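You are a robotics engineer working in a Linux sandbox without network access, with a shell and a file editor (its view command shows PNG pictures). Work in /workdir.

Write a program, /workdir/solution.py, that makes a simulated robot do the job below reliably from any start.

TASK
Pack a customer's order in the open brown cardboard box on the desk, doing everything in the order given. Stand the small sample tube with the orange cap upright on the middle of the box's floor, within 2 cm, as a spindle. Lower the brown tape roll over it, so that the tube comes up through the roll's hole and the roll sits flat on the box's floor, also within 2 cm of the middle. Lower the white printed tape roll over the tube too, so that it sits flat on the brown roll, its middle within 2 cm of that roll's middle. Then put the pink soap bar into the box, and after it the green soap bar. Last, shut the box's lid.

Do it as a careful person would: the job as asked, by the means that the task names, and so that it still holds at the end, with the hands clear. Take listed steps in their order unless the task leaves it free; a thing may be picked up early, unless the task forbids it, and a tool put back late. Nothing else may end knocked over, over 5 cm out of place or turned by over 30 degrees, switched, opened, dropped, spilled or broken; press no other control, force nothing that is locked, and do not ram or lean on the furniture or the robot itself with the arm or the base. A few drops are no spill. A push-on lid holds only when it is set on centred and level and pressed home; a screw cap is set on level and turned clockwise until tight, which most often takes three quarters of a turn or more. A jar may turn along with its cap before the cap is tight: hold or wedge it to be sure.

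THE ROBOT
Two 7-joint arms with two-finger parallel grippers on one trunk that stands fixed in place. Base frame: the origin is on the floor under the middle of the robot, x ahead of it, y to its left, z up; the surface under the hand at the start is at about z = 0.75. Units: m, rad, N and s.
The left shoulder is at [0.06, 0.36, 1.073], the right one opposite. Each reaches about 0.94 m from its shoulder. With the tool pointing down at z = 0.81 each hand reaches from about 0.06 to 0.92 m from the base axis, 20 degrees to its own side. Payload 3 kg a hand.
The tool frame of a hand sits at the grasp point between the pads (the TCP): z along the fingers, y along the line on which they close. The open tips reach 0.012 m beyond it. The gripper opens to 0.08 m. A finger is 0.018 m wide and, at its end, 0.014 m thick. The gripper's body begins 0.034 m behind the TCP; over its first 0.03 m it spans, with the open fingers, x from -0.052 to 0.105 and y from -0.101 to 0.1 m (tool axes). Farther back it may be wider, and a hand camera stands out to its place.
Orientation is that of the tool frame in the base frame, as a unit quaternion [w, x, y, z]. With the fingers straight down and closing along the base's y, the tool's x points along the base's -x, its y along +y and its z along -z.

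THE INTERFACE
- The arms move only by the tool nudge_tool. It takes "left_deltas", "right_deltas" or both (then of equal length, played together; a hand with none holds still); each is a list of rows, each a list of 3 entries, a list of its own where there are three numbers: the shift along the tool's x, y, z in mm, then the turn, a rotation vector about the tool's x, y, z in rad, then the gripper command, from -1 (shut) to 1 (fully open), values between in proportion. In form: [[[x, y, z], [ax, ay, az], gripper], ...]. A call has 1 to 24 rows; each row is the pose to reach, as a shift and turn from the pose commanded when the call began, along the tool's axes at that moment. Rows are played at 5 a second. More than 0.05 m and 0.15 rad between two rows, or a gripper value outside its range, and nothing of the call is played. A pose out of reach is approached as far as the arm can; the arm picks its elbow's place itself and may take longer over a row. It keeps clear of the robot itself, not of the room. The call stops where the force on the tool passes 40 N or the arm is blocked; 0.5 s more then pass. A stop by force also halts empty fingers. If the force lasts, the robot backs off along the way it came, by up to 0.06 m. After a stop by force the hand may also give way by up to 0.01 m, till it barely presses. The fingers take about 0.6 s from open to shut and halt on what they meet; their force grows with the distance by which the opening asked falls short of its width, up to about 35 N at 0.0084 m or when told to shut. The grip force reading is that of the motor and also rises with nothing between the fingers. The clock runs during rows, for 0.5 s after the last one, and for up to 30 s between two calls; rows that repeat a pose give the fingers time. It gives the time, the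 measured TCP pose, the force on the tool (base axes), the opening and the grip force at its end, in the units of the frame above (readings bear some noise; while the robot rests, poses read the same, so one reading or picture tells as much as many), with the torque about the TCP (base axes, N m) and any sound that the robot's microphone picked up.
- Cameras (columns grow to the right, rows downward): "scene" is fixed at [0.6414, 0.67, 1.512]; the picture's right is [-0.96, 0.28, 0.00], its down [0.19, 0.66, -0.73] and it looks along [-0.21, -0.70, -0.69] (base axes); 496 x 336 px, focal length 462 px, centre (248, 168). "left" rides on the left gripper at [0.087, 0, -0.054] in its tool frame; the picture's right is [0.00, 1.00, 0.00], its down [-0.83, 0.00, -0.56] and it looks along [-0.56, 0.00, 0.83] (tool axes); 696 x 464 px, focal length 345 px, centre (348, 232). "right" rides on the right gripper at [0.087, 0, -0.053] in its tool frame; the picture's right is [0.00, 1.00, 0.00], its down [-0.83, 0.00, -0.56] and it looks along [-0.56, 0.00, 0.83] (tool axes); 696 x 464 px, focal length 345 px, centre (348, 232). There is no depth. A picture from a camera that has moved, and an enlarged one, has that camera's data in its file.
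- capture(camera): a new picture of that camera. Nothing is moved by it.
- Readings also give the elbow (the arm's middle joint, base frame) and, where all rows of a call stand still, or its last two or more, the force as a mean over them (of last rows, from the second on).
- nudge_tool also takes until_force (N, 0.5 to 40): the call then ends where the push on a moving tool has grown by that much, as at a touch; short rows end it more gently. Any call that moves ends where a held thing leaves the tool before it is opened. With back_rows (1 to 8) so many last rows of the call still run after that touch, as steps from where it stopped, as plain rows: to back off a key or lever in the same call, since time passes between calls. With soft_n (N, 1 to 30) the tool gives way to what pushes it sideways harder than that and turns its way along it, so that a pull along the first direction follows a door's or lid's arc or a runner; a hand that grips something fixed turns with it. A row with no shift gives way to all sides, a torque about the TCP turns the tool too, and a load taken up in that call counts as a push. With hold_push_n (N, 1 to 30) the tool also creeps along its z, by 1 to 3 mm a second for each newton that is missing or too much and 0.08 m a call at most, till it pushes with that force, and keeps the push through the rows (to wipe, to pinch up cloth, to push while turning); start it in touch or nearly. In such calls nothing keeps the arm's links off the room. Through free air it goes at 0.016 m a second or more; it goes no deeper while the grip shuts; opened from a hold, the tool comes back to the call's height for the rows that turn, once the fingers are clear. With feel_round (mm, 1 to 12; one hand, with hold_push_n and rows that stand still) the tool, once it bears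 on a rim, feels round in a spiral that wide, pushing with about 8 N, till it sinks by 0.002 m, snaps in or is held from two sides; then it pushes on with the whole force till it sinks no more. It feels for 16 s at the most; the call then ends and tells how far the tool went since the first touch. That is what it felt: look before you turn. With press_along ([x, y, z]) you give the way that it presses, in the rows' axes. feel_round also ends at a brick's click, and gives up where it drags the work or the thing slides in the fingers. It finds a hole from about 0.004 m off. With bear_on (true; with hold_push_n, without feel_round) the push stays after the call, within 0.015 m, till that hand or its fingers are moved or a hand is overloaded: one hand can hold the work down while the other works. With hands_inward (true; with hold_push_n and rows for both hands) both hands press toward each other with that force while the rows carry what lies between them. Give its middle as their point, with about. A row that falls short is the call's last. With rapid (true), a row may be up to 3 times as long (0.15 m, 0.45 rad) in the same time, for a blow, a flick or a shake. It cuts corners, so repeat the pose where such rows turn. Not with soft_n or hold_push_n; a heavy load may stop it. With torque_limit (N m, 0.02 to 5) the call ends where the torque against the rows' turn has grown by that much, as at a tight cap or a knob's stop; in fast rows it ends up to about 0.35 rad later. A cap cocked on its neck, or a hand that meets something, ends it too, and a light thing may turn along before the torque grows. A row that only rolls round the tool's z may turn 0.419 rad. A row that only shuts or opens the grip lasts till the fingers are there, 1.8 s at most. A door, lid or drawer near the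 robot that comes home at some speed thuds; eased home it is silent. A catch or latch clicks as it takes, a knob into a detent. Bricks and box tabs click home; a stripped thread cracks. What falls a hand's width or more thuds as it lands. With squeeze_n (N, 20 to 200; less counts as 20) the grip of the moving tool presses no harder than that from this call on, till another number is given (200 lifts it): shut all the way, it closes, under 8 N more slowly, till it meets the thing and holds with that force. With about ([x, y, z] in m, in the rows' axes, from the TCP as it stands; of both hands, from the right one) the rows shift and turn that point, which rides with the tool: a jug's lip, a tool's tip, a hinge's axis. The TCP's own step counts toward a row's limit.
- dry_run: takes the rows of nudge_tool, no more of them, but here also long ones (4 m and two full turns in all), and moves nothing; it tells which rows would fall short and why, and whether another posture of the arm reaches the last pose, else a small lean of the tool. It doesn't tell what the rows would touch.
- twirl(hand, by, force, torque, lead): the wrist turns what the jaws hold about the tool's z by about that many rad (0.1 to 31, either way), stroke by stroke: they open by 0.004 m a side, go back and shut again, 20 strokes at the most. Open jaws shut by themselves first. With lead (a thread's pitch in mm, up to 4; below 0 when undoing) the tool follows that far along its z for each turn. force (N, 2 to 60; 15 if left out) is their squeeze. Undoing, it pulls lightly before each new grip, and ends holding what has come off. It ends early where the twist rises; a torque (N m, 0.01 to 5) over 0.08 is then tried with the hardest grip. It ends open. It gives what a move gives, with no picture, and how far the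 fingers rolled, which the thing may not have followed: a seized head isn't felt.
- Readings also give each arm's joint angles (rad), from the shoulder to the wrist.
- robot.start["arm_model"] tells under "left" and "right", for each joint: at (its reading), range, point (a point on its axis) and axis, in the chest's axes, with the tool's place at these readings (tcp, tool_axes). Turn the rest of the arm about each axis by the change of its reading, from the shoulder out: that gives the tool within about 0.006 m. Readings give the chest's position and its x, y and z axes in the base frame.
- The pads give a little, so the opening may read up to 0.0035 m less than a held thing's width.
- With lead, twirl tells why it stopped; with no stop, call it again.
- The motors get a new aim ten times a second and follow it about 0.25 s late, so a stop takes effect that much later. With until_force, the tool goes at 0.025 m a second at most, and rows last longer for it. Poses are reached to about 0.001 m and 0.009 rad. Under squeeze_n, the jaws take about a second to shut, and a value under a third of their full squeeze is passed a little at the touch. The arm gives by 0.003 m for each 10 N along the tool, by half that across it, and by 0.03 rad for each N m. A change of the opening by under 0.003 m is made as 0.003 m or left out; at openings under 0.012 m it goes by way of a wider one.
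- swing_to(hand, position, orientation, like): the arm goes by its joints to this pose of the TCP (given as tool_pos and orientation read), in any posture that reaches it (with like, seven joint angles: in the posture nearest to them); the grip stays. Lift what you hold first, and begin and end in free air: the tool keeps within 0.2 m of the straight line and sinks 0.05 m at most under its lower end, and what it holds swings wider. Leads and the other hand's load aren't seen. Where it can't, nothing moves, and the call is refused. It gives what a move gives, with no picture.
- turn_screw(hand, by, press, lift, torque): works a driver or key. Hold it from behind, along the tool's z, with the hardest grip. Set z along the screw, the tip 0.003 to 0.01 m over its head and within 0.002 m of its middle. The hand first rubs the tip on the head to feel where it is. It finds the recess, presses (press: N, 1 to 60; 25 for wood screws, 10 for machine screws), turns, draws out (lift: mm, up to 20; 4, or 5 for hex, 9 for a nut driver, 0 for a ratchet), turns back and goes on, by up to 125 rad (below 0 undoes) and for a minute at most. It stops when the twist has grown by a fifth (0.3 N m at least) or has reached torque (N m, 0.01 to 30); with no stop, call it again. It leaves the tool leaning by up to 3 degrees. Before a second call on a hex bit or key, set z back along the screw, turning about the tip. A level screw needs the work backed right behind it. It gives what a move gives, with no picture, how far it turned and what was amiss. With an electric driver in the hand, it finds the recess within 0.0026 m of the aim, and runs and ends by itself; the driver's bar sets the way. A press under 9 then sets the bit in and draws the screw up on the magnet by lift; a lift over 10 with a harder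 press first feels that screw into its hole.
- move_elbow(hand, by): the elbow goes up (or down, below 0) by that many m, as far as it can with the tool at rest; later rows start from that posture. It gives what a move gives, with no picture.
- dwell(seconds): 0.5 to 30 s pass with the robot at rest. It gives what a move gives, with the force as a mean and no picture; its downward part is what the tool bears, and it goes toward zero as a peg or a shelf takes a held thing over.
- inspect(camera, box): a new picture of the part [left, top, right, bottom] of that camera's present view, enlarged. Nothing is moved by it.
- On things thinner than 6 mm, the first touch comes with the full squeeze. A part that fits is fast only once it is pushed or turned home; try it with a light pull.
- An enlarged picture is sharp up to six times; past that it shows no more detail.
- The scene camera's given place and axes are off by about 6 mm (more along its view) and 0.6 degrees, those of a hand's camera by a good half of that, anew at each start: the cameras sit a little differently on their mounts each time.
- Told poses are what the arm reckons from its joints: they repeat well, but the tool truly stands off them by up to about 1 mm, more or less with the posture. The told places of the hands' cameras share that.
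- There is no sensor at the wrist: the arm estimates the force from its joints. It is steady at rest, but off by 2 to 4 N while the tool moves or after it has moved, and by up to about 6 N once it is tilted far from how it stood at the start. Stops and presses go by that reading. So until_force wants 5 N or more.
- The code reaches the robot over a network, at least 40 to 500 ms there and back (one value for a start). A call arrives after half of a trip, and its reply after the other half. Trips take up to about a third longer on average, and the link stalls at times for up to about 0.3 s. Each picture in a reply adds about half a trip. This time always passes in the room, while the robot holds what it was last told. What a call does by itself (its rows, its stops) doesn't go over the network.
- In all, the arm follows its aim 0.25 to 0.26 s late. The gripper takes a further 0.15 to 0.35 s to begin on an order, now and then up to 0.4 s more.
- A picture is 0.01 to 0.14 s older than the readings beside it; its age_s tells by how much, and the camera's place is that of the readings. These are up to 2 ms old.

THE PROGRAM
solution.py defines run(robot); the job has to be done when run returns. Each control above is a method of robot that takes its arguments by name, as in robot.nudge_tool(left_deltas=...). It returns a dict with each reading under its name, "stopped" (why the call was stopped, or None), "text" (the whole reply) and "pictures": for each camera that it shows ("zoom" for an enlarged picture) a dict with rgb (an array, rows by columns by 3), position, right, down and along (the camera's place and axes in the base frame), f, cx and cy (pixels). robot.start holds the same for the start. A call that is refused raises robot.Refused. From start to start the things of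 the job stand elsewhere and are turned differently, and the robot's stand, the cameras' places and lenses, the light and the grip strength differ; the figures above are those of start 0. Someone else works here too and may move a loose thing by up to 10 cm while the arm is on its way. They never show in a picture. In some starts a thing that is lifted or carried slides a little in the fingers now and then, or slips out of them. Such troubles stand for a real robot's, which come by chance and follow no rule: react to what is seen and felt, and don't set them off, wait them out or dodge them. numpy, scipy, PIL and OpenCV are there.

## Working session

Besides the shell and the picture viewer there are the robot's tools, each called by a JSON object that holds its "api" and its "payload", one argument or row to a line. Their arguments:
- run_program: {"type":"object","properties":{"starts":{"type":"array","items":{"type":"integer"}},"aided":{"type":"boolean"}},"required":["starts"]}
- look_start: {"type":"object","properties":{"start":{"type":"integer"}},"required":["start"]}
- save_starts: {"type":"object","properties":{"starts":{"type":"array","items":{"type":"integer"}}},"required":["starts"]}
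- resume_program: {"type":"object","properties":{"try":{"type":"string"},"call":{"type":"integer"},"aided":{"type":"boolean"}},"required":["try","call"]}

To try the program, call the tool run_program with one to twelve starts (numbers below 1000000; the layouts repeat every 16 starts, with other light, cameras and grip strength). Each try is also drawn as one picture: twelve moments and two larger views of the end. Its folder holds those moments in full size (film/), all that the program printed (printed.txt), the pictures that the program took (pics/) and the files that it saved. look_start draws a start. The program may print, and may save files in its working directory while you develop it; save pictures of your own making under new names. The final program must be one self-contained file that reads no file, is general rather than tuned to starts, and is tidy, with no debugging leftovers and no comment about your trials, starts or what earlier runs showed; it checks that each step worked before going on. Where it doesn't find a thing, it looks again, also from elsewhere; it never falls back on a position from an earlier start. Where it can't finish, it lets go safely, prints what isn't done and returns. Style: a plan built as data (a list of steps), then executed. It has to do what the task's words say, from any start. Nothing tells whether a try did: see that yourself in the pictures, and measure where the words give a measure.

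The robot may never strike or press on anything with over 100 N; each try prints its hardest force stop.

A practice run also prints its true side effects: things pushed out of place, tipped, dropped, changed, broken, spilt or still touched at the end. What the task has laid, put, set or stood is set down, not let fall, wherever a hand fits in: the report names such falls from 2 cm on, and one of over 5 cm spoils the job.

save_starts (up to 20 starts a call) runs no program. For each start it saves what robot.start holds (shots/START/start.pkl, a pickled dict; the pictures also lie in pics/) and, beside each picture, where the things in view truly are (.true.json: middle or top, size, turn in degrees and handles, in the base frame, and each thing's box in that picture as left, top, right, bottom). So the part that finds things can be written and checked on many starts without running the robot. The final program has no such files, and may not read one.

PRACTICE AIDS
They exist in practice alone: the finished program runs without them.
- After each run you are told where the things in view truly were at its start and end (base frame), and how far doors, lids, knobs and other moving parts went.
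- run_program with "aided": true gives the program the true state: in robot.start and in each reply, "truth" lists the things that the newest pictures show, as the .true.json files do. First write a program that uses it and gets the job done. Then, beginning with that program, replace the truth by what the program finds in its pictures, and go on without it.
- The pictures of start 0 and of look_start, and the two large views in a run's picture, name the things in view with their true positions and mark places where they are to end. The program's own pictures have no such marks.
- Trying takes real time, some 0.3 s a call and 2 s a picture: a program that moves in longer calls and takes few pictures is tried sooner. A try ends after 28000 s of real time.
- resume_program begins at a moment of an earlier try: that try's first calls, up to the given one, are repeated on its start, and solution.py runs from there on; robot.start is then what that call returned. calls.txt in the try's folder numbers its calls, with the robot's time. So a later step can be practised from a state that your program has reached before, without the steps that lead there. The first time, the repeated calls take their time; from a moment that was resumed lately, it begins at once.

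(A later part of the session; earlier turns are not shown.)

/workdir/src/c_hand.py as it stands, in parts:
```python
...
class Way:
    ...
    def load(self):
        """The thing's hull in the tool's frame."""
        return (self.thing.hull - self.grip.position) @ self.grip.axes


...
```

```bash
cd /workdir && cat src/e_plan.py dev/wrap.py build.sh
```

```text
# ---------------------------------------------------------------- the steps

def pack(job, kind):
    """Bring a thing to its place in the box, standing it up on the desk first if it lies."""
    for _ in range(4):
        way = job.pick_up(kind)
        if way.result.level > DESK:
            break
        job.travel(way.hand, way.goal.raised(0.04))
        job.set_down(way.hand, way.goal, way.result)
    else:
        raise Trouble(f"the {kind.name} does not stay upright")
    hand, goal, result = way.hand, way.goal, way.result
    above = replace(goal, position=np.r_[goal.position[:2], RIM + 0.11])
    if kind in ROLLS:
        job.travel(hand, replace(above, position=above.position + 0.085 * heading(goal.yaw)))
        tube = job.notice(hand.look(), TUBE, job.box.xy, 0.02, FLOOR, ["upright"])
        if tube is None:
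            raise Trouble("the tube is not in the middle of the box")
        # The fingers pass on either side of the tube, so the hand follows it along the box.
        shift = ((tube.xy - result.xy) @ heading(goal.yaw + 90)[:2]) * heading(goal.yaw + 90)
        goal, above = (replace(pose, position=pose.position + shift) for pose in (goal, above))
    job.travel(hand, above)
    job.check_box_unmoved(hand.look())
    job.set_down(hand, goal, result)


def tube_stands(job, kind, view):
    tube = job.notice(view, kind, job.box.xy, 0.14, FLOOR)
    return tube is not None and tube.rest == "upright" and apart(tube.xy, job.box.xy) < 0.012


def roll_sits(job, kind, view):
    below = job.box if kind is BROWN_ROLL else job.things.get(BROWN_ROLL, job.box)
    roll = job.notice(view, kind, job.box.xy, 0.09, job.level_for(kind))
    if roll is None or apart(roll.xy, below.xy) > 0.018 or abs(refine(view, roll, True).level - roll.level) > 0.006:
        return False
    return job.notice(view, TUBE, roll.xy, HOLE_RADIUS - TUBE_RADIUS, FLOOR, ["upright"]) is not None


def soap_is_inside(job, kind, view):
    """The bar may stand, lean or lie, so it is told by its colour in the gaps beside the rolls."""
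    places = np.array([job.box.local(x, side * y, FLOOR + 0.04) for side in (1, -1)
                       for x in np.arange(-0.06, 0.061, 0.006) for y in np.arange(0.08, 0.126, 0.005)])
    places = places[kind.colour(view, places) > 0]
    if len(places) < 6:
        return False
    job.things[kind] = Thing(kind, "upright", np.median(places[:, :2], axis=0), job.box.yaw + 90, FLOOR)
    return True


# The shut fingers sweep round the hinge: angle, distance from the hinge, distance behind the lid.
LID_SWEEP = ((LID_OPEN, 0.18, 0.027), (110, 0.172, 0.013), (100, 0.17, 0.013), (90, 0.168, 0.013),
             (80, 0.165, 0.013), (60, 0.16, 0.013), (40, 0.155, 0.013), (25, 0.155, 0.016), (12, 0.155, 0.016))


def shut_lid(job, kind):
    """Reach down behind the lid, push it over, and press it home."""
    box = job.box
    sweep = [Pose(lid_point(box, angle, radius, 0.0, behind), box.yaw + 180) for angle, radius, behind in LID_SWEEP]
    shut = Pose(lid_point(box, 0.0, 0.155, 0.0, CARD + 0.012), box.yaw + 180)
    poses = [sweep[0].raised(0.06), *sweep, shut]
    hands = [hand for hand in sorted(job.hands, key=lambda hand: -apart(hand.shoulder, box.xy)) if hand.reaches(poses)]
    if not hands:
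        raise Trouble("no hand can get behind the lid")
    hand = hands[0]
    hand.opening = 0.0
    job.travel(hand, poses[0])
    job.check_box_unmoved(hand.look())
    if hand.lower(sweep[0]) > 0.005:
        hand.move(poses[:1])
        raise Trouble("the fingers did not get behind the lid")
    hand.move(sweep[1:], 0.012)
    hand.move([shut.raised(-0.006)], 0.002, feel=10.0)
    gap = hand.position[2] - shut.position[2]
    hand.move([hand.pose.raised(0.1)], 0.03)
    if gap > 0.005:
        raise Trouble("the lid does not come down on the rim")


def lid_is_shut(job, kind, view):
    def support(angle):
        corners = np.array([lid_point(job.box, angle, radius, side * BOX_HALF[1], CARD)
                            for radius, side in ((0, 1), (LID_LENGTH, 1), (LID_LENGTH, -1), (0, -1))])
        return view.support(*along_loop(corners, corners, 120), 4.0)

    roll = search(view, WHITE_ROLL, job.box.xy, 0.03, job.level_for(WHITE_ROLL))
    return max(range(0, 131, 3), key=support) <= 6 and (roll is None or roll.score < WHITE_ROLL.least_score)


@dataclass(frozen=True)
class Step:
    text: str
    kind: Kind
    act: object  # (job, kind)
    holds: object  # (job, kind, view of the box from above) -> whether the step is done


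PLAN = [
    Step("stand the tube on the middle of the box's floor", TUBE, pack, tube_stands),
    Step("lower the brown tape roll over the tube", BROWN_ROLL, pack, roll_sits),
    Step("lower the white tape roll onto the brown one", WHITE_ROLL, pack, roll_sits),
    Step("put the pink soap bar into the box", PINK_SOAP, pack, soap_is_inside),
    Step("put the green soap bar into the box", GREEN_SOAP, pack, soap_is_inside),
    Step("shut the lid", BOX, shut_lid, lid_is_shut),
]
ATTEMPTS = 6


def confirm(job, step):
    """Whether a step is done, by one look into the box or else by a second one from aside."""
    for aside in (0.0, 0.02):
        if step.holds(job, step.kind, job.look_into_box(aside, step.kind is not BOX)):
            return True
    return False


def execute(job, plan):
    """Carry out the steps in their order; tells how many of them are done."""
    done, attempts = 0, [0] * len(plan)
    while done < len(plan) and attempts[done] < ATTEMPTS:
        step = plan[done]
        attempts[done] += 1
        try:
            try:
                step.act(job, step.kind)
            except (Trouble, job.robot.Refused) as trouble:
                print(f"Trouble with '{step.text}': {trouble}.")
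                job.recover()
            if confirm(job, step):
                print(f"Done: {step.text}.")
                done += 1
            elif done and plan[done - 1].kind is TUBE and not confirm(job, plan[done - 1]):
                done -= 1
        except (Trouble, job.robot.Refused) as trouble:
            print(f"Trouble after '{step.text}': {trouble}.")
    return done


def run(robot):
    job, done = Job(robot), 0
    try:
        job.survey()
        done = execute(job, PLAN)
        job.recover()
        for hand in job.hands:
            job.travel(hand, hand.home)
    except (Trouble, robot.Refused) as trouble:
        print(f"Stopping: {trouble}.")
    for step in PLAN[done:]:
        print(f"Not done: {step.text}.")


# ================================================================ development logging
import pickle as _pk, time as _time
_LOG = {"n": 0, "truth": None, "t": 0.0}
_NAMES = {"tube": "emulsion sample tube", "brown tape roll": "brown tape roll", "white tape roll": "printed tape roll", "box": "toner box"}
def _truth(kind, xy):
    T = [t for t in _LOG["truth"] or [] if "centre" in t and (t["name"] == _NAMES.get(kind.name) or (kind in SOAPS and "soap" in t["name"]))]
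    return min(T, key=lambda t: apart(t["centre"], xy), default=None)
class _Spy:
    def __init__(self, robot): self._r = robot; self.start = robot.start; self.Refused = robot.Refused
    def __getattr__(self, name):
        def call(**kw):
            o = getattr(self._r, name)(**kw)
            _LOG["t"] = o.get("t", _LOG["t"])
            if name == "capture": _LOG["truth"] = o.get("truth"); _LOG["pic"] = o["pictures"][kw["camera"]]
            if name == "dry_run" and "every row is in reach" not in o["text"]: print("    dry:", o["text"][:300].replace("\n", " "))
            if name == "nudge_tool":
                h = "left" if "left_deltas" in kw else "right"
                heard = [l for l in o["text"].split("\n") if "heard" in l]
                if o["stopped"] or heard or "squeeze_n" in kw:
                    print(f"    [{o['t']:.0f}] {h[0]} {np.round(o[h+'_tool_pos'], 4)} w={o[h+'_grip_width']} F={o[h+'_force']} {(o['stopped'] or '')[:45]} {heard or ''}")
            return o
        return call
_look = Hand.look
def _look2(self):
    had = self.camera_offset is not None
    v = _look(self); _LOG["n"] += 1; v.n = _LOG["n"]
    if not had: print("    calibrated", self.name, None if self.camera_offset is None else np.round(self.camera_offset*1000, 1))
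    _pk.dump({"pic": v.told, "offset": self.camera_offset, "hidden": [self.pose.carry(p) for p in self.parts()], "truth": _LOG["truth"], "pose": (self.name, self.position, self.pose.yaw, self.pose.tilt, self.width)}, open(f"v{v.n:03d}.pkl", "wb"))
    return v
Hand.look = _look2
_search = search
def search(view, kind, middle, reach, level=DESK, rests=None):
    f = _search(view, kind, middle, reach, level, rests)
    if f is None: print(f"    v{view.n} {kind.name[:5]} none"); return f
    t = _truth(kind, f.xy); e = ""
    if f.score < 0.36 and kind is not BOX and reach in (0.42, 0.11) and t and apart(t["centre"], f.xy) < 0.01: return f
    if f.score < 0.33 and reach in (0.42, 0.11) and kind is not BOX: return f
    if t: e = f"err {np.round((f.xy - t['centre'][:2])*1000, 1)} z {t['foot_top_z']} tilt {t['tilt']}"
    print(f"    v{view.n} {kind.name[:5]} {f.rest[:3]} s={f.score:.2f} {np.round(f.xy, 3)} yaw {f.yaw:.0f} {e}")
    return f
_choose = Job.choose
def _choose2(self, thing):
    t0 = _time.process_time(); w = _choose(self, thing)
    print(f"  [{_LOG['t']:.0f}] way {thing.kind.name[:5]} {w.hand.name} grip {np.round(w.grip.position, 3)} {wrap(w.grip.yaw):.0f}/{w.grip.tilt:.0f} -> {np.round(w.goal.position, 3)} {wrap(w.goal.yaw):.0f}/{w.goal.tilt:.0f} cpu {_time.process_time()-t0:.1f}")
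    return w
Job.choose = _choose2
_run = run
def run(robot):
    _run(_Spy(robot)); print(f"END t={_LOG['t']:.0f} cpu={_time.process_time():.0f}")
#!/bin/bash
cd /workdir; cat src/*.py > solution.py
[ "$1" = dev ] && cat dev/wrap.py >> solution.py
python3 -m pyflakes solution.py 2>/dev/null | head; python3 -c "import ast;ast.parse(open('solution.py').read())"; wc -l solution.py
```

```bash
cd /workdir && cat runs/009_start33/printed.txt | cut -c1-260
```

```text
    calibrated right [ 0.6 -1.5  5.7  0.1  0.8  0.8]
    v1 box upr s=0.48 [ 0.286 -0.097] yaw 2 err [-1.9  1.1] z [0.75, 0.863] tilt 0
    calibrated left [-1.2  0.8 -1.4 -0.4 -0.6 -0.2]
    v1 tube upr s=0.56 [0.486 0.08 ] yaw 0 err [0.4 3.2] z [0.75, 0.825] tilt 0
    v2 tube upr s=0.54 [0.486 0.077] yaw 0 err [ 0.  -0.1] z [0.75, 0.825] tilt 0
    v1 brown upr s=0.65 [ 0.527 -0.075] yaw 0 err [0.2 2. ] z [0.75, 0.798] tilt 0
    v2 brown upr s=0.78 [ 0.528 -0.077] yaw 0 err [ 0.8 -0.2] z [0.75, 0.798] tilt 0
    v3 white upr s=0.76 [0.522 0.227] yaw 0 err [-1.1  0.4] z [0.75, 0.798] tilt 0
    v2 pink  lyi s=0.45 [0.677 0.102] yaw 24 err [ 1.7 -0.2] z [0.75, 0.774] tilt 0
    v3 pink  lyi s=0.66 [0.674 0.103] yaw 28 err [-1.2  0.5] z [0.75, 0.774] tilt 0
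    v2 green lyi s=0.71 [ 0.68  -0.085] yaw -2 err [1.4 0.8] z [0.75, 0.774] tilt 0
    v3 green lyi s=0.50 [ 0.678 -0.082] yaw -0 err [-1.3  3.7] z [0.75, 0.774] tilt 0
  [18] way tube left grip [0.486 0.08  0.815] 2/15 -> [ 0.286 -0.097  0.819] 2/15 cpu 0.1
    v4 brown upr s=0.75 [ 0.526 -0.077] yaw 0 err [-1.   0.4] z [0.75, 0.798] tilt 0
    v4 white upr s=0.67 [0.523 0.228] yaw 0 err [-0.2  1. ] z [0.75, 0.798] tilt 0
    v4 pink  lyi s=0.42 [0.675 0.102] yaw 27 err [0.3 0.4] z [0.75, 0.774] tilt 0
    v4 tube upr s=0.71 [0.485 0.077] yaw 0 err [-1.  -0.1] z [0.75, 0.825] tilt 0
  [27] way tube left grip [0.485 0.077 0.815] 2/15 -> [ 0.286 -0.097  0.819] 2/15 cpu 0.0
    [37] l [0.4849 0.0769 0.8155] w=0.029 F=[1.6, 0.1, 0.5]  
    v5 box upr s=0.65 [ 0.287 -0.097] yaw 2 err [-1.3  1. ] z [0.75, 0.863] tilt 0
    [52] l [ 0.2861 -0.0965  0.8193] w=0.029 F=[-1.1, 0.7, -0.6] stopped in row 6 (left hand): the force on th 
    v6 box upr s=0.56 [ 0.287 -0.097] yaw 2 err [-0.9  1.5] z [0.75, 0.863] tilt 0
    v6 tube upr s=0.88 [ 0.287 -0.096] yaw 0 err [-0.5  1.1] z [0.754, 0.829] tilt 0
Done: stand the tube on the middle of the box's floor.
  [57] way brown left grip [ 0.526 -0.077  0.797] 2/15 -> [ 0.287 -0.097  0.801] 2/15 cpu 0.0
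    v7 white none
    v7 pink  lyi s=0.37 [0.676 0.103] yaw 27 err [1.4 0.9] z [0.75, 0.774] tilt 0
    v7 brown upr s=0.83 [ 0.526 -0.077] yaw 0 err [-0.8 -0.2] z [0.75, 0.798] tilt 0
  [64] way brown left grip [ 0.526 -0.077  0.797] 2/15 -> [ 0.287 -0.097  0.801] 2/15 cpu 0.1
    [74] l [ 0.5265 -0.0779  0.7972] w=0.0407 F=[1.4, -0.3, 0.0]  
    v8 tube upr s=0.89 [ 0.286 -0.096] yaw 0 err [-0.6  0.8] z [0.754, 0.829] tilt 0
    v9 box upr s=0.69 [ 0.288 -0.097] yaw 2 err [-0.3  1.3] z [0.75, 0.863] tilt 0
    [91] l [ 0.2871 -0.0964  0.8015] w=0.0416 F=[-0.2, 1.0, -0.2] stopped in row 6 (left hand): the force on th 
    v10 box upr s=0.57 [ 0.287 -0.096] yaw 2 err [-0.8  1.6] z [0.75, 0.863] tilt 0
    v10 brown upr s=0.83 [ 0.287 -0.095] yaw 0 err [-0.9  1. ] z [0.754, 0.802] tilt 0
    v10 tube upr s=0.91 [ 0.286 -0.096] yaw 0 err [-0.6  1.3] z [0.754, 0.829] tilt 0
Done: lower the brown tape roll over the tube.
  [96] way white left grip [0.523 0.228 0.797] 2/15 -> [ 0.287 -0.096  0.849] 2/15 cpu 0.0
    v11 green none
    v11 white upr s=0.78 [0.523 0.227] yaw 0 err [-0.4 -0.1] z [0.75, 0.798] tilt 0
  [101] way white left grip [0.523 0.227 0.797] 2/15 -> [ 0.287 -0.096  0.849] 2/15 cpu 0.0
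    [109] l [0.5226 0.2273 0.7968] w=0.0414 F=[-0.5, -1.2, -0.3]  
    v12 tube upr s=0.91 [ 0.287 -0.096] yaw 0 err [-0.2  1.1] z [0.754, 0.829] tilt 0
    v13 box upr s=0.69 [ 0.288 -0.097] yaw 2 err [-0.1  1.2] z [0.75, 0.863] tilt 0
    [126] l [ 0.2873 -0.0961  0.8487] w=0.0414 F=[1.0, 0.7, -0.4] stopped in row 6 (left hand): the force on th 
    v14 box upr s=0.57 [ 0.287 -0.096] yaw 2 err [-0.8  1.5] z [0.75, 0.863] tilt 0
    v14 white upr s=0.71 [ 0.287 -0.095] yaw 0 err [-0.4  1. ] z [0.802, 0.85] tilt 0
    v14 tube upr s=0.91 [ 0.286 -0.096] yaw 0 err [-0.5  1.1] z [0.754, 0.829] tilt 0
Done: lower the white tape roll onto the brown one.
    dry: left hand would fall short: row 8, 9 (row 8: joint 2, 7 at its end (1 is at the shoulder); short by 0.008 m and 0.716 rad; another posture of the arm reaches the last pose)
  [130] way pink  left grip [0.652 0.09  0.768] -153/42 -> [0.486 0.08  0.814] -150/-48 cpu 0.2
    v15 pink  lyi s=0.57 [0.674 0.101] yaw 28 err [-0.8 -0.6] z [0.75, 0.774] tilt 0
  [138] way pink  left grip [0.651 0.089 0.768] -152/42 -> [0.486 0.08  0.814] -180/-48 cpu 0.2
    [147] l [0.6515 0.0894 0.7676] w=0.0519 F=[0.1, -0.4, 0.8]  
    [156] l [0.4867 0.0796 0.814 ] w=0.0519 F=[1.3, 0.7, 0.1] stopped in row 6 (left hand): the force on th 
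  [159] way pink  left grip [0.486 0.08  0.823] -180/0 -> [0.302 0.002 0.827] -88/0 cpu 0.0
    v16 green none
    v16 pink  upr s=0.68 [0.481 0.08 ] yaw -1 err [-1.4 -0.2] z [0.75, 0.826] tilt 90
  [162] way pink  left grip [0.481 0.08  0.823] 179/0 -> [0.302 0.002 0.827] -88/0 cpu 0.0
    [170] l [0.4812 0.0794 0.8233] w=0.0517 F=[0.5, 0.6, 0.4]  
    v17 box upr s=0.65 [ 0.287 -0.097] yaw 2 err [-1.1  0.6] z [0.75, 0.863] tilt 0
    v18 box upr s=0.59 [ 0.288 -0.097] yaw 2 err [0.1 1.1] z [0.75, 0.863] tilt 0
Done: put the pink soap bar into the box.
  [195] way green right grip [ 0.654 -0.084  0.768] 178/42 -> [0.486 0.08  0.814] 150/-48 cpu 0.2
    v19 green lyi s=0.73 [ 0.679 -0.086] yaw 178 err [ 0.1 -0.2] z [0.75, 0.774] tilt 0
  [203] way green right grip [ 0.653 -0.085  0.768] 178/42 -> [0.486 0.08  0.814] 150/-48 cpu 0.2
    [212] r [ 0.6529 -0.0853  0.7679] w=0.0521 F=[2.3, 2.7, 1.0]  
    [222] r [0.4865 0.0804 0.8158] w=0.0519 F=[-2.3, 1.0, -0.5] stopped in row 6 (right hand): the force on t 
    dry: left hand would fall short: row 1, 2, 3 (row 1: the arm would meet the other arm; short by 0.004 m and 0.0 rad; another posture of the arm reaches the last pose)
  [224] way green right grip [0.486 0.08  0.823] 150/0 -> [0.303 0.002 0.827] 92/0 cpu 0.0
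    v20 green upr s=0.80 [0.481 0.083] yaw 149 err [-1.1  0.5] z [0.75, 0.826] tilt 90
    dry: left hand would fall short: row 1, 2, 3, 4, 5 (row 1: the arm would meet the other arm; short by 0.138 m and 0.157 rad; no clear posture reaches the last pose from here; it does with the tool turned by [0.192, -0.175, 0.0] rad about the base axes)
  [227] way green right grip [0.481 0.083 0.823] 149/0 -> [0.303 0.002 0.827] 92/0 cpu 0.0
    [235] r [0.4808 0.0833 0.8232] w=0.0517 F=[1.0, 0.5, -0.2]  
    v21 box upr s=0.65 [ 0.288 -0.097] yaw 2 err [0.4 0.9] z [0.75, 0.863] tilt 0
    [245] r [0.3031 0.0023 0.9024] w=0.0517 F=[1.4, 0.8, 0.7] stopped in row 6 (right hand): the force on t 
    [246] r [0.3024 0.002  0.9025] w=0.0517 F=[-0.2, 1.5, 0.9] stopped in row 2 (right hand): the force on t 
Trouble with 'put the green soap bar into the box': the green soap bar met something on its way down.
    [255] r [0.4812 0.0832 0.8227] w=0.0517 F=[0.7, 0.5, 0.9] stopped in row 6 (right hand): the force on t 
    v22 box upr s=0.59 [ 0.288 -0.096] yaw 2 err [-0.5  1.6] z [0.75, 0.863] tilt 0
Done: put the green soap bar into the box.
    dry: left hand would fall short: row 5, 6, 7, 8, 9, 10, 11, 12, 13, 14, 15 (row 5: joint 7 at its end (1 is at the shoulder); short by 0.014 m and 1.676 rad; another posture of the arm reaches the last pose)
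    dry: right hand would fall short: row 5, 6, 7, 8, 9, 10, 11, 12, 13, 14, 15 (row 5: joint 2, 7 at its end (1 is at the shoulder); short by 0.026 m and 1.396 rad; no clear posture reaches the last pose from here)
Trouble with 'shut the lid': no hand can get behind the lid.
    v23 white upr s=0.71 [ 0.287 -0.095] yaw 0 err [-0.4  1. ] z [0.802, 0.85] tilt 0
    v24 white upr s=0.71 [ 0.287 -0.095] yaw 0 err [-0.1  1.1] z [0.802, 0.85] tilt 0
    dry: left hand would fall short: row 5, 6, 7, 8, 9, 10, 11, 12, 13, 14, 15 (row 5: joint 7 at its end (1 is at the shoulder); short by 0.014 m and 1.676 rad; another posture of the arm reaches the last pose)
    dry: right hand would fall short: row 5, 6, 7, 8, 9, 10, 11, 12, 13, 14, 15 (row 5: joint 2, 7 at its end (1 is at the shoulder); short by 0.026 m and 1.396 rad; no clear posture reaches the last pose from here; it does with the tool turned by [0.367, 0.38
Trouble with 'shut the lid': no hand can get behind the lid.
    v25 white upr s=0.70 [ 0.287 -0.095] yaw 0 err [-0.3  0.9] z [0.802, 0.85] tilt 0
    v26 white upr s=0.71 [ 0.287 -0.095] yaw 0 err [-0.1  1. ] z [0.802, 0.85] tilt 0
    dry: left hand would fall short: row 5, 6, 7, 8, 9, 10, 11, 12, 13, 14, 15 (row 5: joint 7 at its end (1 is at the shoulder); short by 0.014 m and 1.676 rad; another posture of the arm reaches the last pose)
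    dry: right hand would fall short: row 5, 6, 7, 8, 9, 10, 11, 12, 13, 14, 15 (row 5: joint 2, 7 at its end (1 is at the shoulder); short by 0.026 m and 1.396 rad; no clear posture reaches the last pose from here; it does with the tool turned by [0.367, 0.38
Trouble with 'shut the lid': no hand can get behind the lid.
    v27 white upr s=0.72 [ 0.287 -0.095] yaw 0 err [-0.1  0.8] z [0.802, 0.85] tilt 0
    v28 white upr s=0.72 [ 0.287 -0.095] yaw 0 err [-0.3  1. ] z [0.802, 0.85] tilt 0
    dry: right hand would fall short: row 5, 6, 7, 8, 9, 10, 11, 12, 13, 14, 15 (row 5: joint 2, 7 at its end (1 is at the shoulder); short by 0.026 m and 1.396 rad; no clear posture reaches the last pose from here; it does with the tool turned by [0.367, 0.38
    v29 box upr s=0.00 [ 0.234 -0.019] yaw 9 err [-54.2  78.7] z [0.75, 0.863] tilt 0
Trouble with 'shut the lid': the box has been moved.
    v30 white upr s=0.54 [ 0.288 -0.095] yaw 0 err [0.7 0.9] z [0.802, 0.85] tilt 0
    v31 white upr s=0.54 [ 0.287 -0.095] yaw 0 err [0.2 0.5] z [0.802, 0.85] tilt 0
    dry: left hand would fall short: row 7, 8, 9, 10, 11, 12, 13, 14 (row 7: the arm would meet the other arm; short by 0.019 m and 0.0 rad; no clear posture reaches the last pose from here)
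    v32 box upr s=0.00 [ 0.228 -0.152] yaw 5 err [-59.8 -53.9] z [0.75, 0.863] tilt 0
Trouble with 'shut the lid': the box has been moved.
    v33 white upr s=0.72 [ 0.287 -0.095] yaw 0 err [-0.1  1. ] z [0.802, 0.85] tilt 0
    v34 white upr s=0.73 [ 0.287 -0.095] yaw 0 err [-0.2  0.9] z [0.802, 0.85] tilt 0
    dry: left hand would fall short: row 5, 6, 7, 8, 9, 10, 11, 12, 13, 14, 15 (row 5: joint 7 at its end (1 is at the shoulder); short by 0.014 m and 1.676 rad; another posture of the arm reaches the last pose)
    dry: right hand would fall short: row 5, 6, 7, 8, 9, 10, 11, 12, 13, 14, 15 (row 5: joint 2, 7 at its end (1 is at the shoulder); short by 0.025 m and 1.414 rad; no clear posture reaches the last pose from here; it does with the tool turned by [0.367, 0.38
Trouble with 'shut the lid': no hand can get behind the lid.
    v35 white upr s=0.72 [ 0.287 -0.095] yaw 0 err [-0.2  1.1] z [0.802, 0.85] tilt 0
    v36 white upr s=0.72 [ 0.287 -0.095] yaw 0 err [-0.1  1.1] z [0.802, 0.85] tilt 0
Not done: shut the lid.
END t=332 cpu=37
```

```bash
cd /workdir && cat runs/009_start36/printed.txt | cut -c1-260 | head -90
```

```text
    calibrated left [ 4.4  0.1  3.7 -3.3  0.6  0.4]
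    v1 box upr s=0.66 [ 0.348 -0.142] yaw 3 err [-1.2 -0.1] z [0.75, 0.863] tilt 0
    calibrated right [ 7.  -5.3  4.   0.8  1.4  1.7]
    v1 tube upr s=0.60 [0.557 0.042] yaw 0 err [-1.8 -0.2] z [0.75, 0.825] tilt 0
    v2 tube upr s=0.73 [0.559 0.041] yaw 0 err [-0.1 -1.3] z [0.75, 0.825] tilt 0
    v3 tube upr s=0.65 [0.558 0.041] yaw 0 err [-0.8 -0.5] z [0.75, 0.825] tilt 0
    v1 brown upr s=0.62 [ 0.533 -0.092] yaw 0 err [-2.  -0.3] z [0.75, 0.798] tilt 0
    v2 brown upr s=0.85 [ 0.535 -0.093] yaw 0 err [-0.4 -0.7] z [0.75, 0.798] tilt 0
    v3 white upr s=0.61 [0.532 0.176] yaw 0 err [-0.9 -0.1] z [0.75, 0.798] tilt 0
    v2 pink  lyi s=0.45 [0.73  0.145] yaw 170 err [-1.  -1.1] z [0.75, 0.774] tilt 0
    v3 pink  lyi s=0.66 [0.731 0.145] yaw 168 err [-0.4 -0.9] z [0.75, 0.774] tilt 0
    v2 green lyi s=0.76 [ 0.712 -0.11 ] yaw 73 err [-0.5 -0.2] z [0.75, 0.774] tilt 0
  [25] way tube left grip [0.559 0.041 0.815] 3/15 -> [ 0.348 -0.142  0.819] 3/15 cpu 0.1
    v4 brown upr s=0.80 [ 0.534 -0.092] yaw 0 err [-0.8 -0.4] z [0.75, 0.798] tilt 0
    v4 white upr s=0.59 [0.533 0.177] yaw 0 err [-0.4  0.9] z [0.75, 0.798] tilt 0
    v4 tube upr s=0.64 [0.558 0.042] yaw 0 err [-1.  -0.2] z [0.75, 0.825] tilt 0
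  [36] way tube left grip [0.558 0.042 0.815] 3/15 -> [ 0.348 -0.142  0.819] 3/15 cpu 0.0
    [46] l [0.5582 0.0417 0.8152] w=0.0411 F=[-0.3, -0.4, 1.1]  
Trouble with 'stand the tube on the middle of the box's floor': the fingers missed the tube.
    [52] l [0.5582 0.0419 0.8152] w=0.0282 F=[0.3, -0.4, 0.2] stopped in row 6 (left hand): the force on th 
    v5 box upr s=0.69 [ 0.348 -0.142] yaw 3 err [-0.7 -0.3] z [0.75, 0.863] tilt 0
    v5 tube upr s=0.24 [ 0.29  -0.048] yaw 0 err [-268.8  -90. ] z [0.75, 0.825] tilt 0
    v6 box upr s=0.73 [ 0.348 -0.142] yaw 3 err [-0.6 -0.2] z [0.75, 0.863] tilt 0
    v6 tube upr s=0.24 [ 0.464 -0.21 ] yaw 0 err [ -95.1 -251.8] z [0.75, 0.825] tilt 0
  [64] way tube left grip [0.558 0.042 0.815] 3/15 -> [ 0.348 -0.142  0.819] 3/15 cpu 0.0
    v7 brown upr s=0.80 [ 0.534 -0.092] yaw 0 err [-0.7 -0.4] z [0.75, 0.798] tilt 0
    v7 white upr s=0.59 [0.533 0.177] yaw 0 err [-0.3  0.7] z [0.75, 0.798] tilt 0
    v7 tube upr s=0.63 [0.559 0.042] yaw 0 err [-0.5  0. ] z [0.75, 0.825] tilt 0
  [71] way tube left grip [0.559 0.042 0.815] 3/15 -> [ 0.348 -0.142  0.819] 3/15 cpu 0.0
    [82] l [0.5593 0.0425 0.8152] w=0.0282 F=[1.0, -1.9, -0.4]  
    v8 box upr s=0.67 [ 0.348 -0.142] yaw 3 err [-1. -0.] z [0.75, 0.863] tilt 0
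    [98] l [ 0.3483 -0.1423  0.8188] w=0.0282 F=[1.7, -0.6, 1.8] stopped in row 6 (left hand): the force on th 
    v9 box upr s=0.71 [ 0.348 -0.142] yaw 3 err [-0.5 -0. ] z [0.75, 0.863] tilt 0
    v9 tube upr s=0.86 [ 0.348 -0.142] yaw 0 err [-0.9 -0.5] z [0.754, 0.829] tilt 0
Done: stand the tube on the middle of the box's floor.
  [103] way brown left grip [ 0.534 -0.092  0.797] 18/15 -> [ 0.348 -0.142  0.801] 3/15 cpu 0.0
    v10 pink  none
    v10 brown upr s=0.81 [ 0.535 -0.092] yaw 0 err [-0.1 -0.5] z [0.75, 0.798] tilt 0
  [112] way brown left grip [ 0.535 -0.092  0.797] 18/15 -> [ 0.348 -0.142  0.801] 3/15 cpu 0.1
    [121] l [ 0.5348 -0.0925  0.797 ] w=0.0445 F=[2.2, 0.6, -0.5]  
    v11 tube upr s=0.84 [ 0.348 -0.142] yaw 0 err [-0.9 -0.5] z [0.754, 0.829] tilt 0
    v12 box upr s=0.69 [ 0.348 -0.142] yaw 2 err [-0.5 -0.2] z [0.75, 0.863] tilt 0
    [139] l [ 0.3487 -0.1431  0.8013] w=0.0456 F=[1.3, 0.4, 2.2] stopped in row 7 (left hand): the force on th 
    v13 box upr s=0.51 [ 0.348 -0.142] yaw 2 err [-1.1 -0.1] z [0.75, 0.863] tilt 0
    v13 brown upr s=0.15 [ 0.332 -0.126] yaw 0 err [-49.1  13.9] z [0.961, 1.042] tilt 12
    v14 box upr s=0.53 [ 0.348 -0.142] yaw 2 err [-1.2 -0.3] z [0.75, 0.863] tilt 0
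    v14 brown upr s=0.15 [ 0.347 -0.142] yaw 0 err [-31.6 -21.2] z [0.961, 1.042] tilt 12
    v15 box upr s=0.53 [ 0.348 -0.142] yaw 2 err [-0.7 -0.2] z [0.75, 0.863] tilt 0
    v15 tube upr s=0.30 [ 0.333 -0.109] yaw 0 err [-15.6  33.5] z [0.754, 0.829] tilt 0
    v16 box upr s=0.52 [ 0.348 -0.142] yaw 2 err [-1.5 -0.5] z [0.75, 0.863] tilt 0
    v16 tube upr s=0.34 [ 0.33  -0.106] yaw 0 err [-18.7  36.3] z [0.754, 0.829] tilt 0
  [157] way tube left grip [ 0.348 -0.142  0.819] 2/15 -> [ 0.348 -0.142  0.819] 2/15 cpu 0.0
    v17 pink  none
    v17 green none
    v18 tube upr s=0.25 [ 0.32  -0.134] yaw 0 err [-29.4   7.9] z [0.754, 0.829] tilt 0
    v18 tube upr s=0.30 [0.27  0.007] yaw 0 err [-79.2 149.2] z [0.754, 0.829] tilt 0
    v19 tube none
    v19 tube upr s=0.26 [0.849 0.178] yaw 0 err [499.6 319.8] z [0.754, 0.829] tilt 0
    v20 tube none
    v20 tube upr s=0.22 [ 0.803 -0.195] yaw 0 err [454.2 -53.1] z [0.754, 0.829] tilt 0
    v21 tube upr s=0.15 [ 0.418 -0.138] yaw 0 err [69.4  4. ] z [0.754, 0.829] tilt 0
    v21 tube upr s=0.31 [ 0.368 -0.06 ] yaw 0 err [18.5 81.8] z [0.754, 0.829] tilt 0
    v22 tube none
    v22 tube upr s=0.33 [0.364 0.158] yaw 0 err [ 15.2 299.9] z [0.754, 0.829] tilt 0
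    v23 tube none
    v23 tube upr s=0.31 [0.376 0.3  ] yaw 0 err [ 27.4 441.8] z [0.754, 0.829] tilt 0
    v24 tube none
    v24 tube upr s=0.28 [0.557 0.367] yaw 0 err [207.6 509.3] z [0.754, 0.829] tilt 0
    v25 tube none
    v25 tube upr s=0.30 [0.389 0.467] yaw 0 err [ 39.6 608.5] z [0.754, 0.829] tilt 0
    v26 tube none
    v26 tube upr s=0.27 [0.296 0.378] yaw 0 err [-52.6 520.2] z [0.754, 0.829] tilt 0
    v27 tube none
    v27 tube upr s=0.29 [ 0.264 -0.052] yaw 0 err [-85.1  90.1] z [0.754, 0.829] tilt 0
    v28 tube upr s=0.25 [ 0.322 -0.127] yaw 0 err [-27.2  14.9] z [0.754, 0.829] tilt 0
    v28 tube lyi s=0.26 [0.458 0.06 ] yaw 173 err [108.6 201.7] z [0.754, 0.829] tilt 0
Trouble with 'stand the tube on the middle of the box's floor': the tube is not to be seen.
    v29 box upr s=0.48 [ 0.348 -0.142] yaw 2 err [-1.4 -0.1] z [0.75, 0.863] tilt 0
    v29 tube upr s=0.26 [ 0.332 -0.105] yaw 0 err [-16.7  37.1] z [0.754, 0.829] tilt 0
    v30 box upr s=0.59 [ 0.348 -0.142] yaw 3 err [-0.6 -0.2] z [0.75, 0.863] tilt 0
    v30 tube upr s=0.25 [ 0.431 -0.182] yaw 0 err [ 82.  -40.1] z [0.754, 0.829] tilt 0
    v31 tube upr s=0.31 [ 0.323 -0.128] yaw 0 err [-25.7  13.6] z [0.754, 0.829] tilt 0
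    v31 tube upr s=0.30 [0.269 0.007] yaw 0 err [-79.5 149.3] z [0.754, 0.829] tilt 0
    v32 tube none
    v32 tube upr s=0.31 [0.615 0.098] yaw 0 err [266.2 239.5] z [0.754, 0.829] tilt 0
    v33 tube none
    v33 tube upr s=0.24 [ 0.803 -0.195] yaw 0 err [454.5 -53.1] z [0.754, 0.829] tilt 0
    v34 tube upr s=0.20 [ 0.397 -0.148] yaw 0 err [48.2 -6.4] z [0.754, 0.829] tilt 0
    v34 tube upr s=0.24 [ 0.374 -0.076] yaw 0 err [25.  65.6] z [0.754, 0.829] tilt 0
    v35 tube none
```

```bash
cd /workdir && head -c 1500 runs/009_start36/calls.txt; echo; grep -n "" runs/009_start36/calls.txt | sed -n 50,75p | cut -c1-330; ls runs/009_start36 | head -20; ls dev; ls runs
```

```text
1 2.1 s nudge_tool
2 5.0 s nudge_tool
3 5.3 s capture
4 12.5 s nudge_tool
5 17.0 s nudge_tool
6 17.4 s capture
7 22.4 s nudge_tool
8 25.4 s nudge_tool
9 25.9 s capture
10 33.5 s dry_run
11 36.0 s nudge_tool
12 36.3 s capture
13 38.4 s dry_run
14 42.2 s nudge_tool
15 44.1 s nudge_tool
16 45.6 s nudge_tool
17 47.5 s nudge_tool
18 50.3 s nudge_tool
19 52.4 s nudge_tool
20 53.9 s nudge_tool
21 55.4 s nudge_tool
22 58.2 s nudge_tool
23 58.5 s capture
24 64.2 s nudge_tool
25 64.6 s capture
26 68.5 s dry_run
27 71.2 s nudge_tool
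28 71.6 s capture
29 73.7 s dry_run
30 77.5 s nudge_tool
31 79.3 s nudge_tool
32 82.0 s nudge_tool
33 83.4 s nudge_tool
34 88.1 s nudge_tool
35 88.4 s capture
36 96.2 s nudge_tool
37 98.3 s nudge_tool
38 99.8 s nudge_tool
39 101.3 s nudge_tool
40 103.1 s nudge_tool
41 103.5 s capture
42 107.7 s dry_run
43 112.3 s nudge_tool
44 112.6 s capture
45 113.8 s dry_run
46 117.6 s nudge_tool
47 119.3 s nudge_tool
48 120.8 s nudge_tool
49 122.3 s nudge_tool
50 125.3 s nudge_tool
51 125.7 s capture
52 127.8 s nudge_tool
53 128.1 s capture
54 136.6 s nudge_tool
55 138.9 s nudge_tool
56 140.7 s nudge_tool
57 142.1 s nudge_tool
58 144.2 s nudge_tool
59 144.5 s capture
60 147.3 s nudge_tool
61 147.7 s capture
62 150.4 s nudge_tool
63 150.8 s capture
64 156.7 s nudge_tool
65 157.1 s capture
66 161.4 s dry_run
67 168.3 s nudge_tool
68 168.7 s capture
69 173.0 s nudge_tool
70 173.3 s capture
71 184.6 s nudge_tool
72 184.9 s capture
73 190.7 s nudge_tool
74 191.1 s capture
75 
50:50 125.3 s nudge_tool
51:51 125.7 s capture
52:52 127.8 s nudge_tool
53:53 128.1 s capture
54:54 136.6 s nudge_tool
55:55 138.9 s nudge_tool
56:56 140.7 s nudge_tool
57:57 142.1 s nudge_tool
58:58 144.2 s nudge_tool
59:59 144.5 s capture
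60:60 147.3 s nudge_tool
61:61 147.7 s capture
62:62 150.4 s nudge_tool
63:63 150.8 s capture
64:64 156.7 s nudge_tool
65:65 157.1 s capture
66:66 161.4 s dry_run
67:67 168.3 s nudge_tool
68:68 168.7 s capture
69:69 173.0 s nudge_tool
70:70 173.3 s capture
71:71 184.6 s nudge_tool
72:72 184.9 s capture
73:73 190.7 s nudge_tool
74:74 191.1 s capture
75:75 196.3 s nudge_tool
calls.txt
film
film.png
pics
printed.txt
solution.py
v001.pkl
v002.pkl
v003.pkl
v004.pkl
v005.pkl
v006.pkl
v007.pkl
v008.pkl
v009.pkl
v010.pkl
v011.pkl
v012.pkl
v013.pkl
v014.pkl
col.py
ev.py
ev1.py
ev2.py
ev3.py
fing.py
fing2.py
lib0.py
lib1.py
mont.py
offs.pkl
pv.py
ref.pkl
ref.py
t1.py
t2.py
t3.py
wrap.py
002_start0
003_start0
004_start0
005_start0
006_start1
007_start18
007_start19
007_start20
007_start21
007_start23
007_start25
007_start29
007_start31
008_start33
009_start33
009_start36
```

```bash
cd /workdir && cat > solution.py <<'EOF'
import numpy as np
def run(robot):
    o = robot.start
    print(o["left_tool_pos"], o["left_grip_width"], o["left_gripper_force"], o["left_force"])
    def truth():
        o = robot.capture(camera="left")
        for t in o["truth"]:
            if "roll" in t["name"] or "tube" in t["name"]: print("   ", {k: t[k] for k in t if k in ("name", "centre", "size", "tilt", "foot_top_z")})
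    truth()
    for w in (0.0391, 0.0391, 0.036, 0.033, 0.030):
        g = 2 * w / 0.08 - 1
        o = robot.nudge_tool(left_deltas=[[[0, 0, 0], [0, 0, 0], g]])
        print(w, o["t"], o["left_tool_pos"], o["left_grip_width"], o["left_gripper_force"], o["left_force"], o["stopped"])
        truth()
    print(o["text"])
EOF
```

```text
(no output)
```

{"api": "resume_program", "payload": {
  "try": "009_start36",
  "call": 55,
  "aided": true
}}

```text
start 36: the program ran to its end; ended at 149 s after 11 calls; force stops 0; side effects: none; picture: runs/010_start36/film.png
truly, at the start (base frame, m): emulsion sample tube middle [0.559, 0.042, 0.788], turned 135.0 degrees; brown tape roll middle [0.535, -0.092, 0.774], turned 72.0 degrees; printed tape roll middle [0.533, 0.176, 0.774], turned -78.0 degrees; unstamped soap bar middle [0.731, 0.146, 0.762], turned 168.0 degrees; toner box middle [0.349, -0.142, 0.806], turned 93.0 degrees; unstamped soap bar middle [0.712, -0.11, 0.762], turned 73.0 degrees; toner box lid middle [0.218, -0.148, 0.94], turned to 120.0 degrees (shut 0.0, open 130.0)
truly, at the end (base frame, m): emulsion sample tube middle [0.349, -0.142, 0.791], turned 136.0 degrees; toner box top [0.349, -0.142, 0.754], turned 93.0 degrees; brown tape roll middle [0.348, -0.143, 0.778], turned 60.0 degrees; printed tape roll middle [0.533, 0.176, 0.774], turned -78.0 degrees; unstamped soap bar middle [0.731, 0.146, 0.762], turned 168.0 degrees; toner box middle [0.349, -0.142, 0.806], turned 93.0 degrees; unstamped soap bar middle [0.712, -0.11, 0.762], turned 73.0 degrees; toner box lid middle [0.218, -0.148, 0.94], turned to 120.1 degrees (shut 0.0, open 130.0); wrapping paper offcut middle [0.6, -0.012, 0.75], its own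 corners [[0.741, -0.111, 0.75], [0.757, 0.058, 0.75], [0.459, 0.087, 0.75], [0.443, -0.082, 0.75]], 100% lying open; certificate holder middle [0.318, 0.26, 0.752], turned 82.0 degrees
truly, parts that move: toner box lid turns from 0 (shut) to 130 (open) degrees: 120 at the start, 120 to 120.1 on the way, 120.1 at the end
p_z': [0.754, 0.802]}
    {'name': 'printed tape roll', 'centre': [0.533, 0.176, 0.774], 'size': [0.116, 0.116, 0.048], 'tilt': 0, 'foot_top_z': [0.75, 0.798]}
0.036 144.6 [0.3489, -0.143, 0.8012] 0.0343 0.0 [0.2, 0.7, 2.0] None
    {'name': 'emulsion sample tube', 'centre': [0.349, -0.142, 0.791], 'size': [0.029, 0.029, 0.075], 'tilt': 0, 'foot_top_z': [0.754, 0.829]}
    {'name': 'brown tape roll', 'centre': [0.348, -0.143, 0.778], 'size': [0.116, 0.116, 0.048], 'tilt': 0, 'foot_top_z': [0.754, 0.802]}
    {'name': 'printed tape roll', 'centre': [0.533, 0.176, 0.774], 'size': [0.116, 0.116, 0.048], 'tilt': 0, 'foot_top_z': [0.75, 0.798]}
0.033 146.1 [0.349, -0.143, 0.8013] 0.0343 0.1 [0.3, 0.8, 2.0] None
    {'name': 'emulsion sample tube', 'centre': [0.349, -0.142, 0.791], 'size': [0.029, 0.029, 0.075], 'tilt': 0, 'foot_top_z': [0.754, 0.829]}
    {'name': 'brown tape roll', 'centre': [0.348, -0.143, 0.778], 'size': [0.116, 0.116, 0.048], 'tilt': 0, 'foot_top_z': [0.754, 0.802]}
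    {'name': 'printed tape roll', 'centre': [0.533, 0.176, 0.774], 'size': [0.116, 0.116, 0.048], 'tilt': 0, 'foot_top_z': [0.75, 0.798]}
0.03 148.0 [0.3489, -0.143, 0.8013] 0.0303 0.1 [0.3, 0.7, 2.0] None
    {'name': 'emulsion sample tube', 'centre': [0.349, -0.142, 0.791], 'size': [0.029, 0.029, 0.075], 'tilt': 0, 'foot_top_z': [0.754, 0.829]}
    {'name': 'brown tape roll', 'centre': [0.348, -0.143, 0.778], 'size': [0.116, 0.116, 0.048], 'tilt': 0, 'foot_top_z': [0.754, 0.802]}
    {'name': 'printed tape roll', 'centre': [0.533, 0.176, 0.774], 'size': [0.116, 0.116, 0.048], 'tilt': 0, 'foot_top_z': [0.75, 0.798]}
t: 148.0
left_tool_pos: [0.3489, -0.143, 0.8013]
left_orientation: [-0.132, -0.026, 0.991, -0.003]
left_force: [0.3, 0.7, 2.0]
left_mean force: [0.31, 0.72, 2.02]
left_wrist_torque: [-0.1, 0.27, 0.1]
left_grip_width: 0.0303
left_gripper_force: 0.1
left_joint angles: [0.716, 0.602, 0.295, 1.988, 0.091, 0.716, 0.951]
left_elbow: [0.229, 0.1819, 1.289]
right_tool_pos: [0.4198, -0.4602, 1.148]
right_orientation: [0.002, 0.0, 1.0, 0.002]
right_force: [0.5, -1.1, 0.0]
right_mean force: [0.49, -1.11, -0.04]
right_wrist_torque: [0.24, -0.06, 0.07]
right_grip_width: 0.0799
right_gripper_force: 0.1
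right_joint angles: [-0.124, -0.593, -0.124, 2.44, -0.068, 1.29, -0.208]
right_elbow: [-0.049, -0.3569, 1.3812]
left joints allow a turn about the tool's z of: [5.236, -1.571]
chest position: [-0.0001, 0.0004, 1.0731]
chest axes: [[1.0, 0.0, 0.0], [0.0, 1.0, 0.0], [0.0, 0.0, 1.0]]
```

```bash
cd /workdir && grep -v "name" runs/010_start36/printed.txt | head -8; python3 - <<'EOF'
import pickle
for n in (10,11,12,13,14):
    d=pickle.load(open(f'runs/009_start36/v{n:03d}.pkl','rb')); print(n,d['pose'])
EOF
cat dev/pv.py; python3 dev/pv.py 009_start36 2 1.0 11 12 13 14
```

```text
[0.3489, -0.143, 0.8014] 0.0456 0.1 [1.3, 0.4, 2.2]
0.0391 141.2 [0.3489, -0.1431, 0.8013] 0.0384 0.0 [0.3, 0.5, 2.1] None
0.0391 142.8 [0.3489, -0.143, 0.8013] 0.0384 0.0 [0.4, 0.6, 2.2] None
0.036 144.6 [0.3489, -0.143, 0.8012] 0.0343 0.0 [0.2, 0.7, 2.0] None
0.033 146.1 [0.349, -0.143, 0.8013] 0.0343 0.1 [0.3, 0.8, 2.0] None
0.03 148.0 [0.3489, -0.143, 0.8013] 0.0303 0.1 [0.3, 0.7, 2.0] None
t: 148.0
left_tool_pos: [0.3489, -0.143, 0.8013]
10 ('left', array([ 0.5347, -0.0923,  0.8771]), np.float64(17.48851743399615), np.float64(15.077741869617878), 0.0214)
11 ('left', array([ 0.4328, -0.1383,  0.9734]), np.float64(2.4017651072486785), np.float64(14.94275218248234), 0.0449)
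12 ('left', array([ 0.3481, -0.1425,  0.9729]), np.float64(2.4017651072486785), np.float64(14.94275218248234), 0.0452)
13 ('left', array([ 0.3865, -0.1401,  1.0242]), np.float64(2.4732816083555633), np.float64(27.182935701631827), 0.0459)
14 ('left', array([ 0.384 , -0.1209,  1.0243]), np.float64(2.5006850181175366), np.float64(27.074047829447622), 0.0462)
# pv.py run out cols scale n...
import sys,pickle,cv2,numpy as np,glob
d=glob.glob(f'/workdir/runs/{sys.argv[1]}')[0]; cols=int(sys.argv[2]); sc=float(sys.argv[3]); ims=[]
for n in sys.argv[4:]:
    p=pickle.load(open(f'{d}/v{int(n):03d}.pkl','rb')); im=np.ascontiguousarray(p['pic']['rgb'][...,::-1]); im=cv2.resize(im,None,fx=sc,fy=sc,interpolation=cv2.INTER_AREA if sc<1 else cv2.INTER_CUBIC)
    cv2.putText(im,'v'+n,(5,20),0,0.7,(0,0,255),2); ims.append(im)
while len(ims)%cols: ims.append(ims[0]*0)
cv2.imwrite('/tmp/z.png',np.vstack([np.hstack(ims[i:i+cols]) for i in range(0,len(ims),cols)]))
```

View /tmp/z.png

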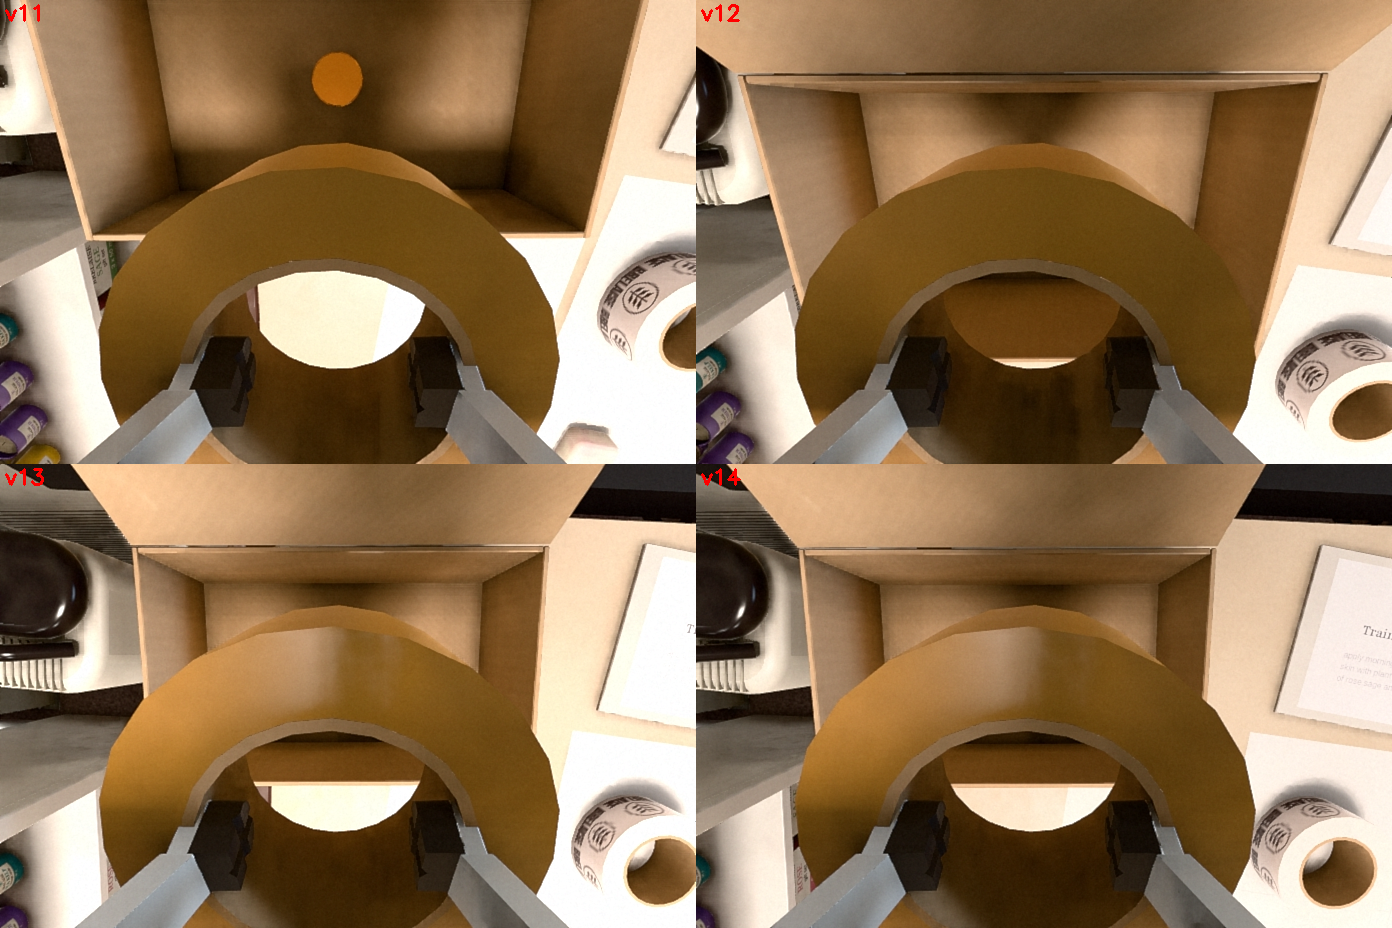

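```bash
cd /workdir && python3 dev/pv.py 009_start33 2 1.0 17 18 21 29
```

```text
(no output)
```

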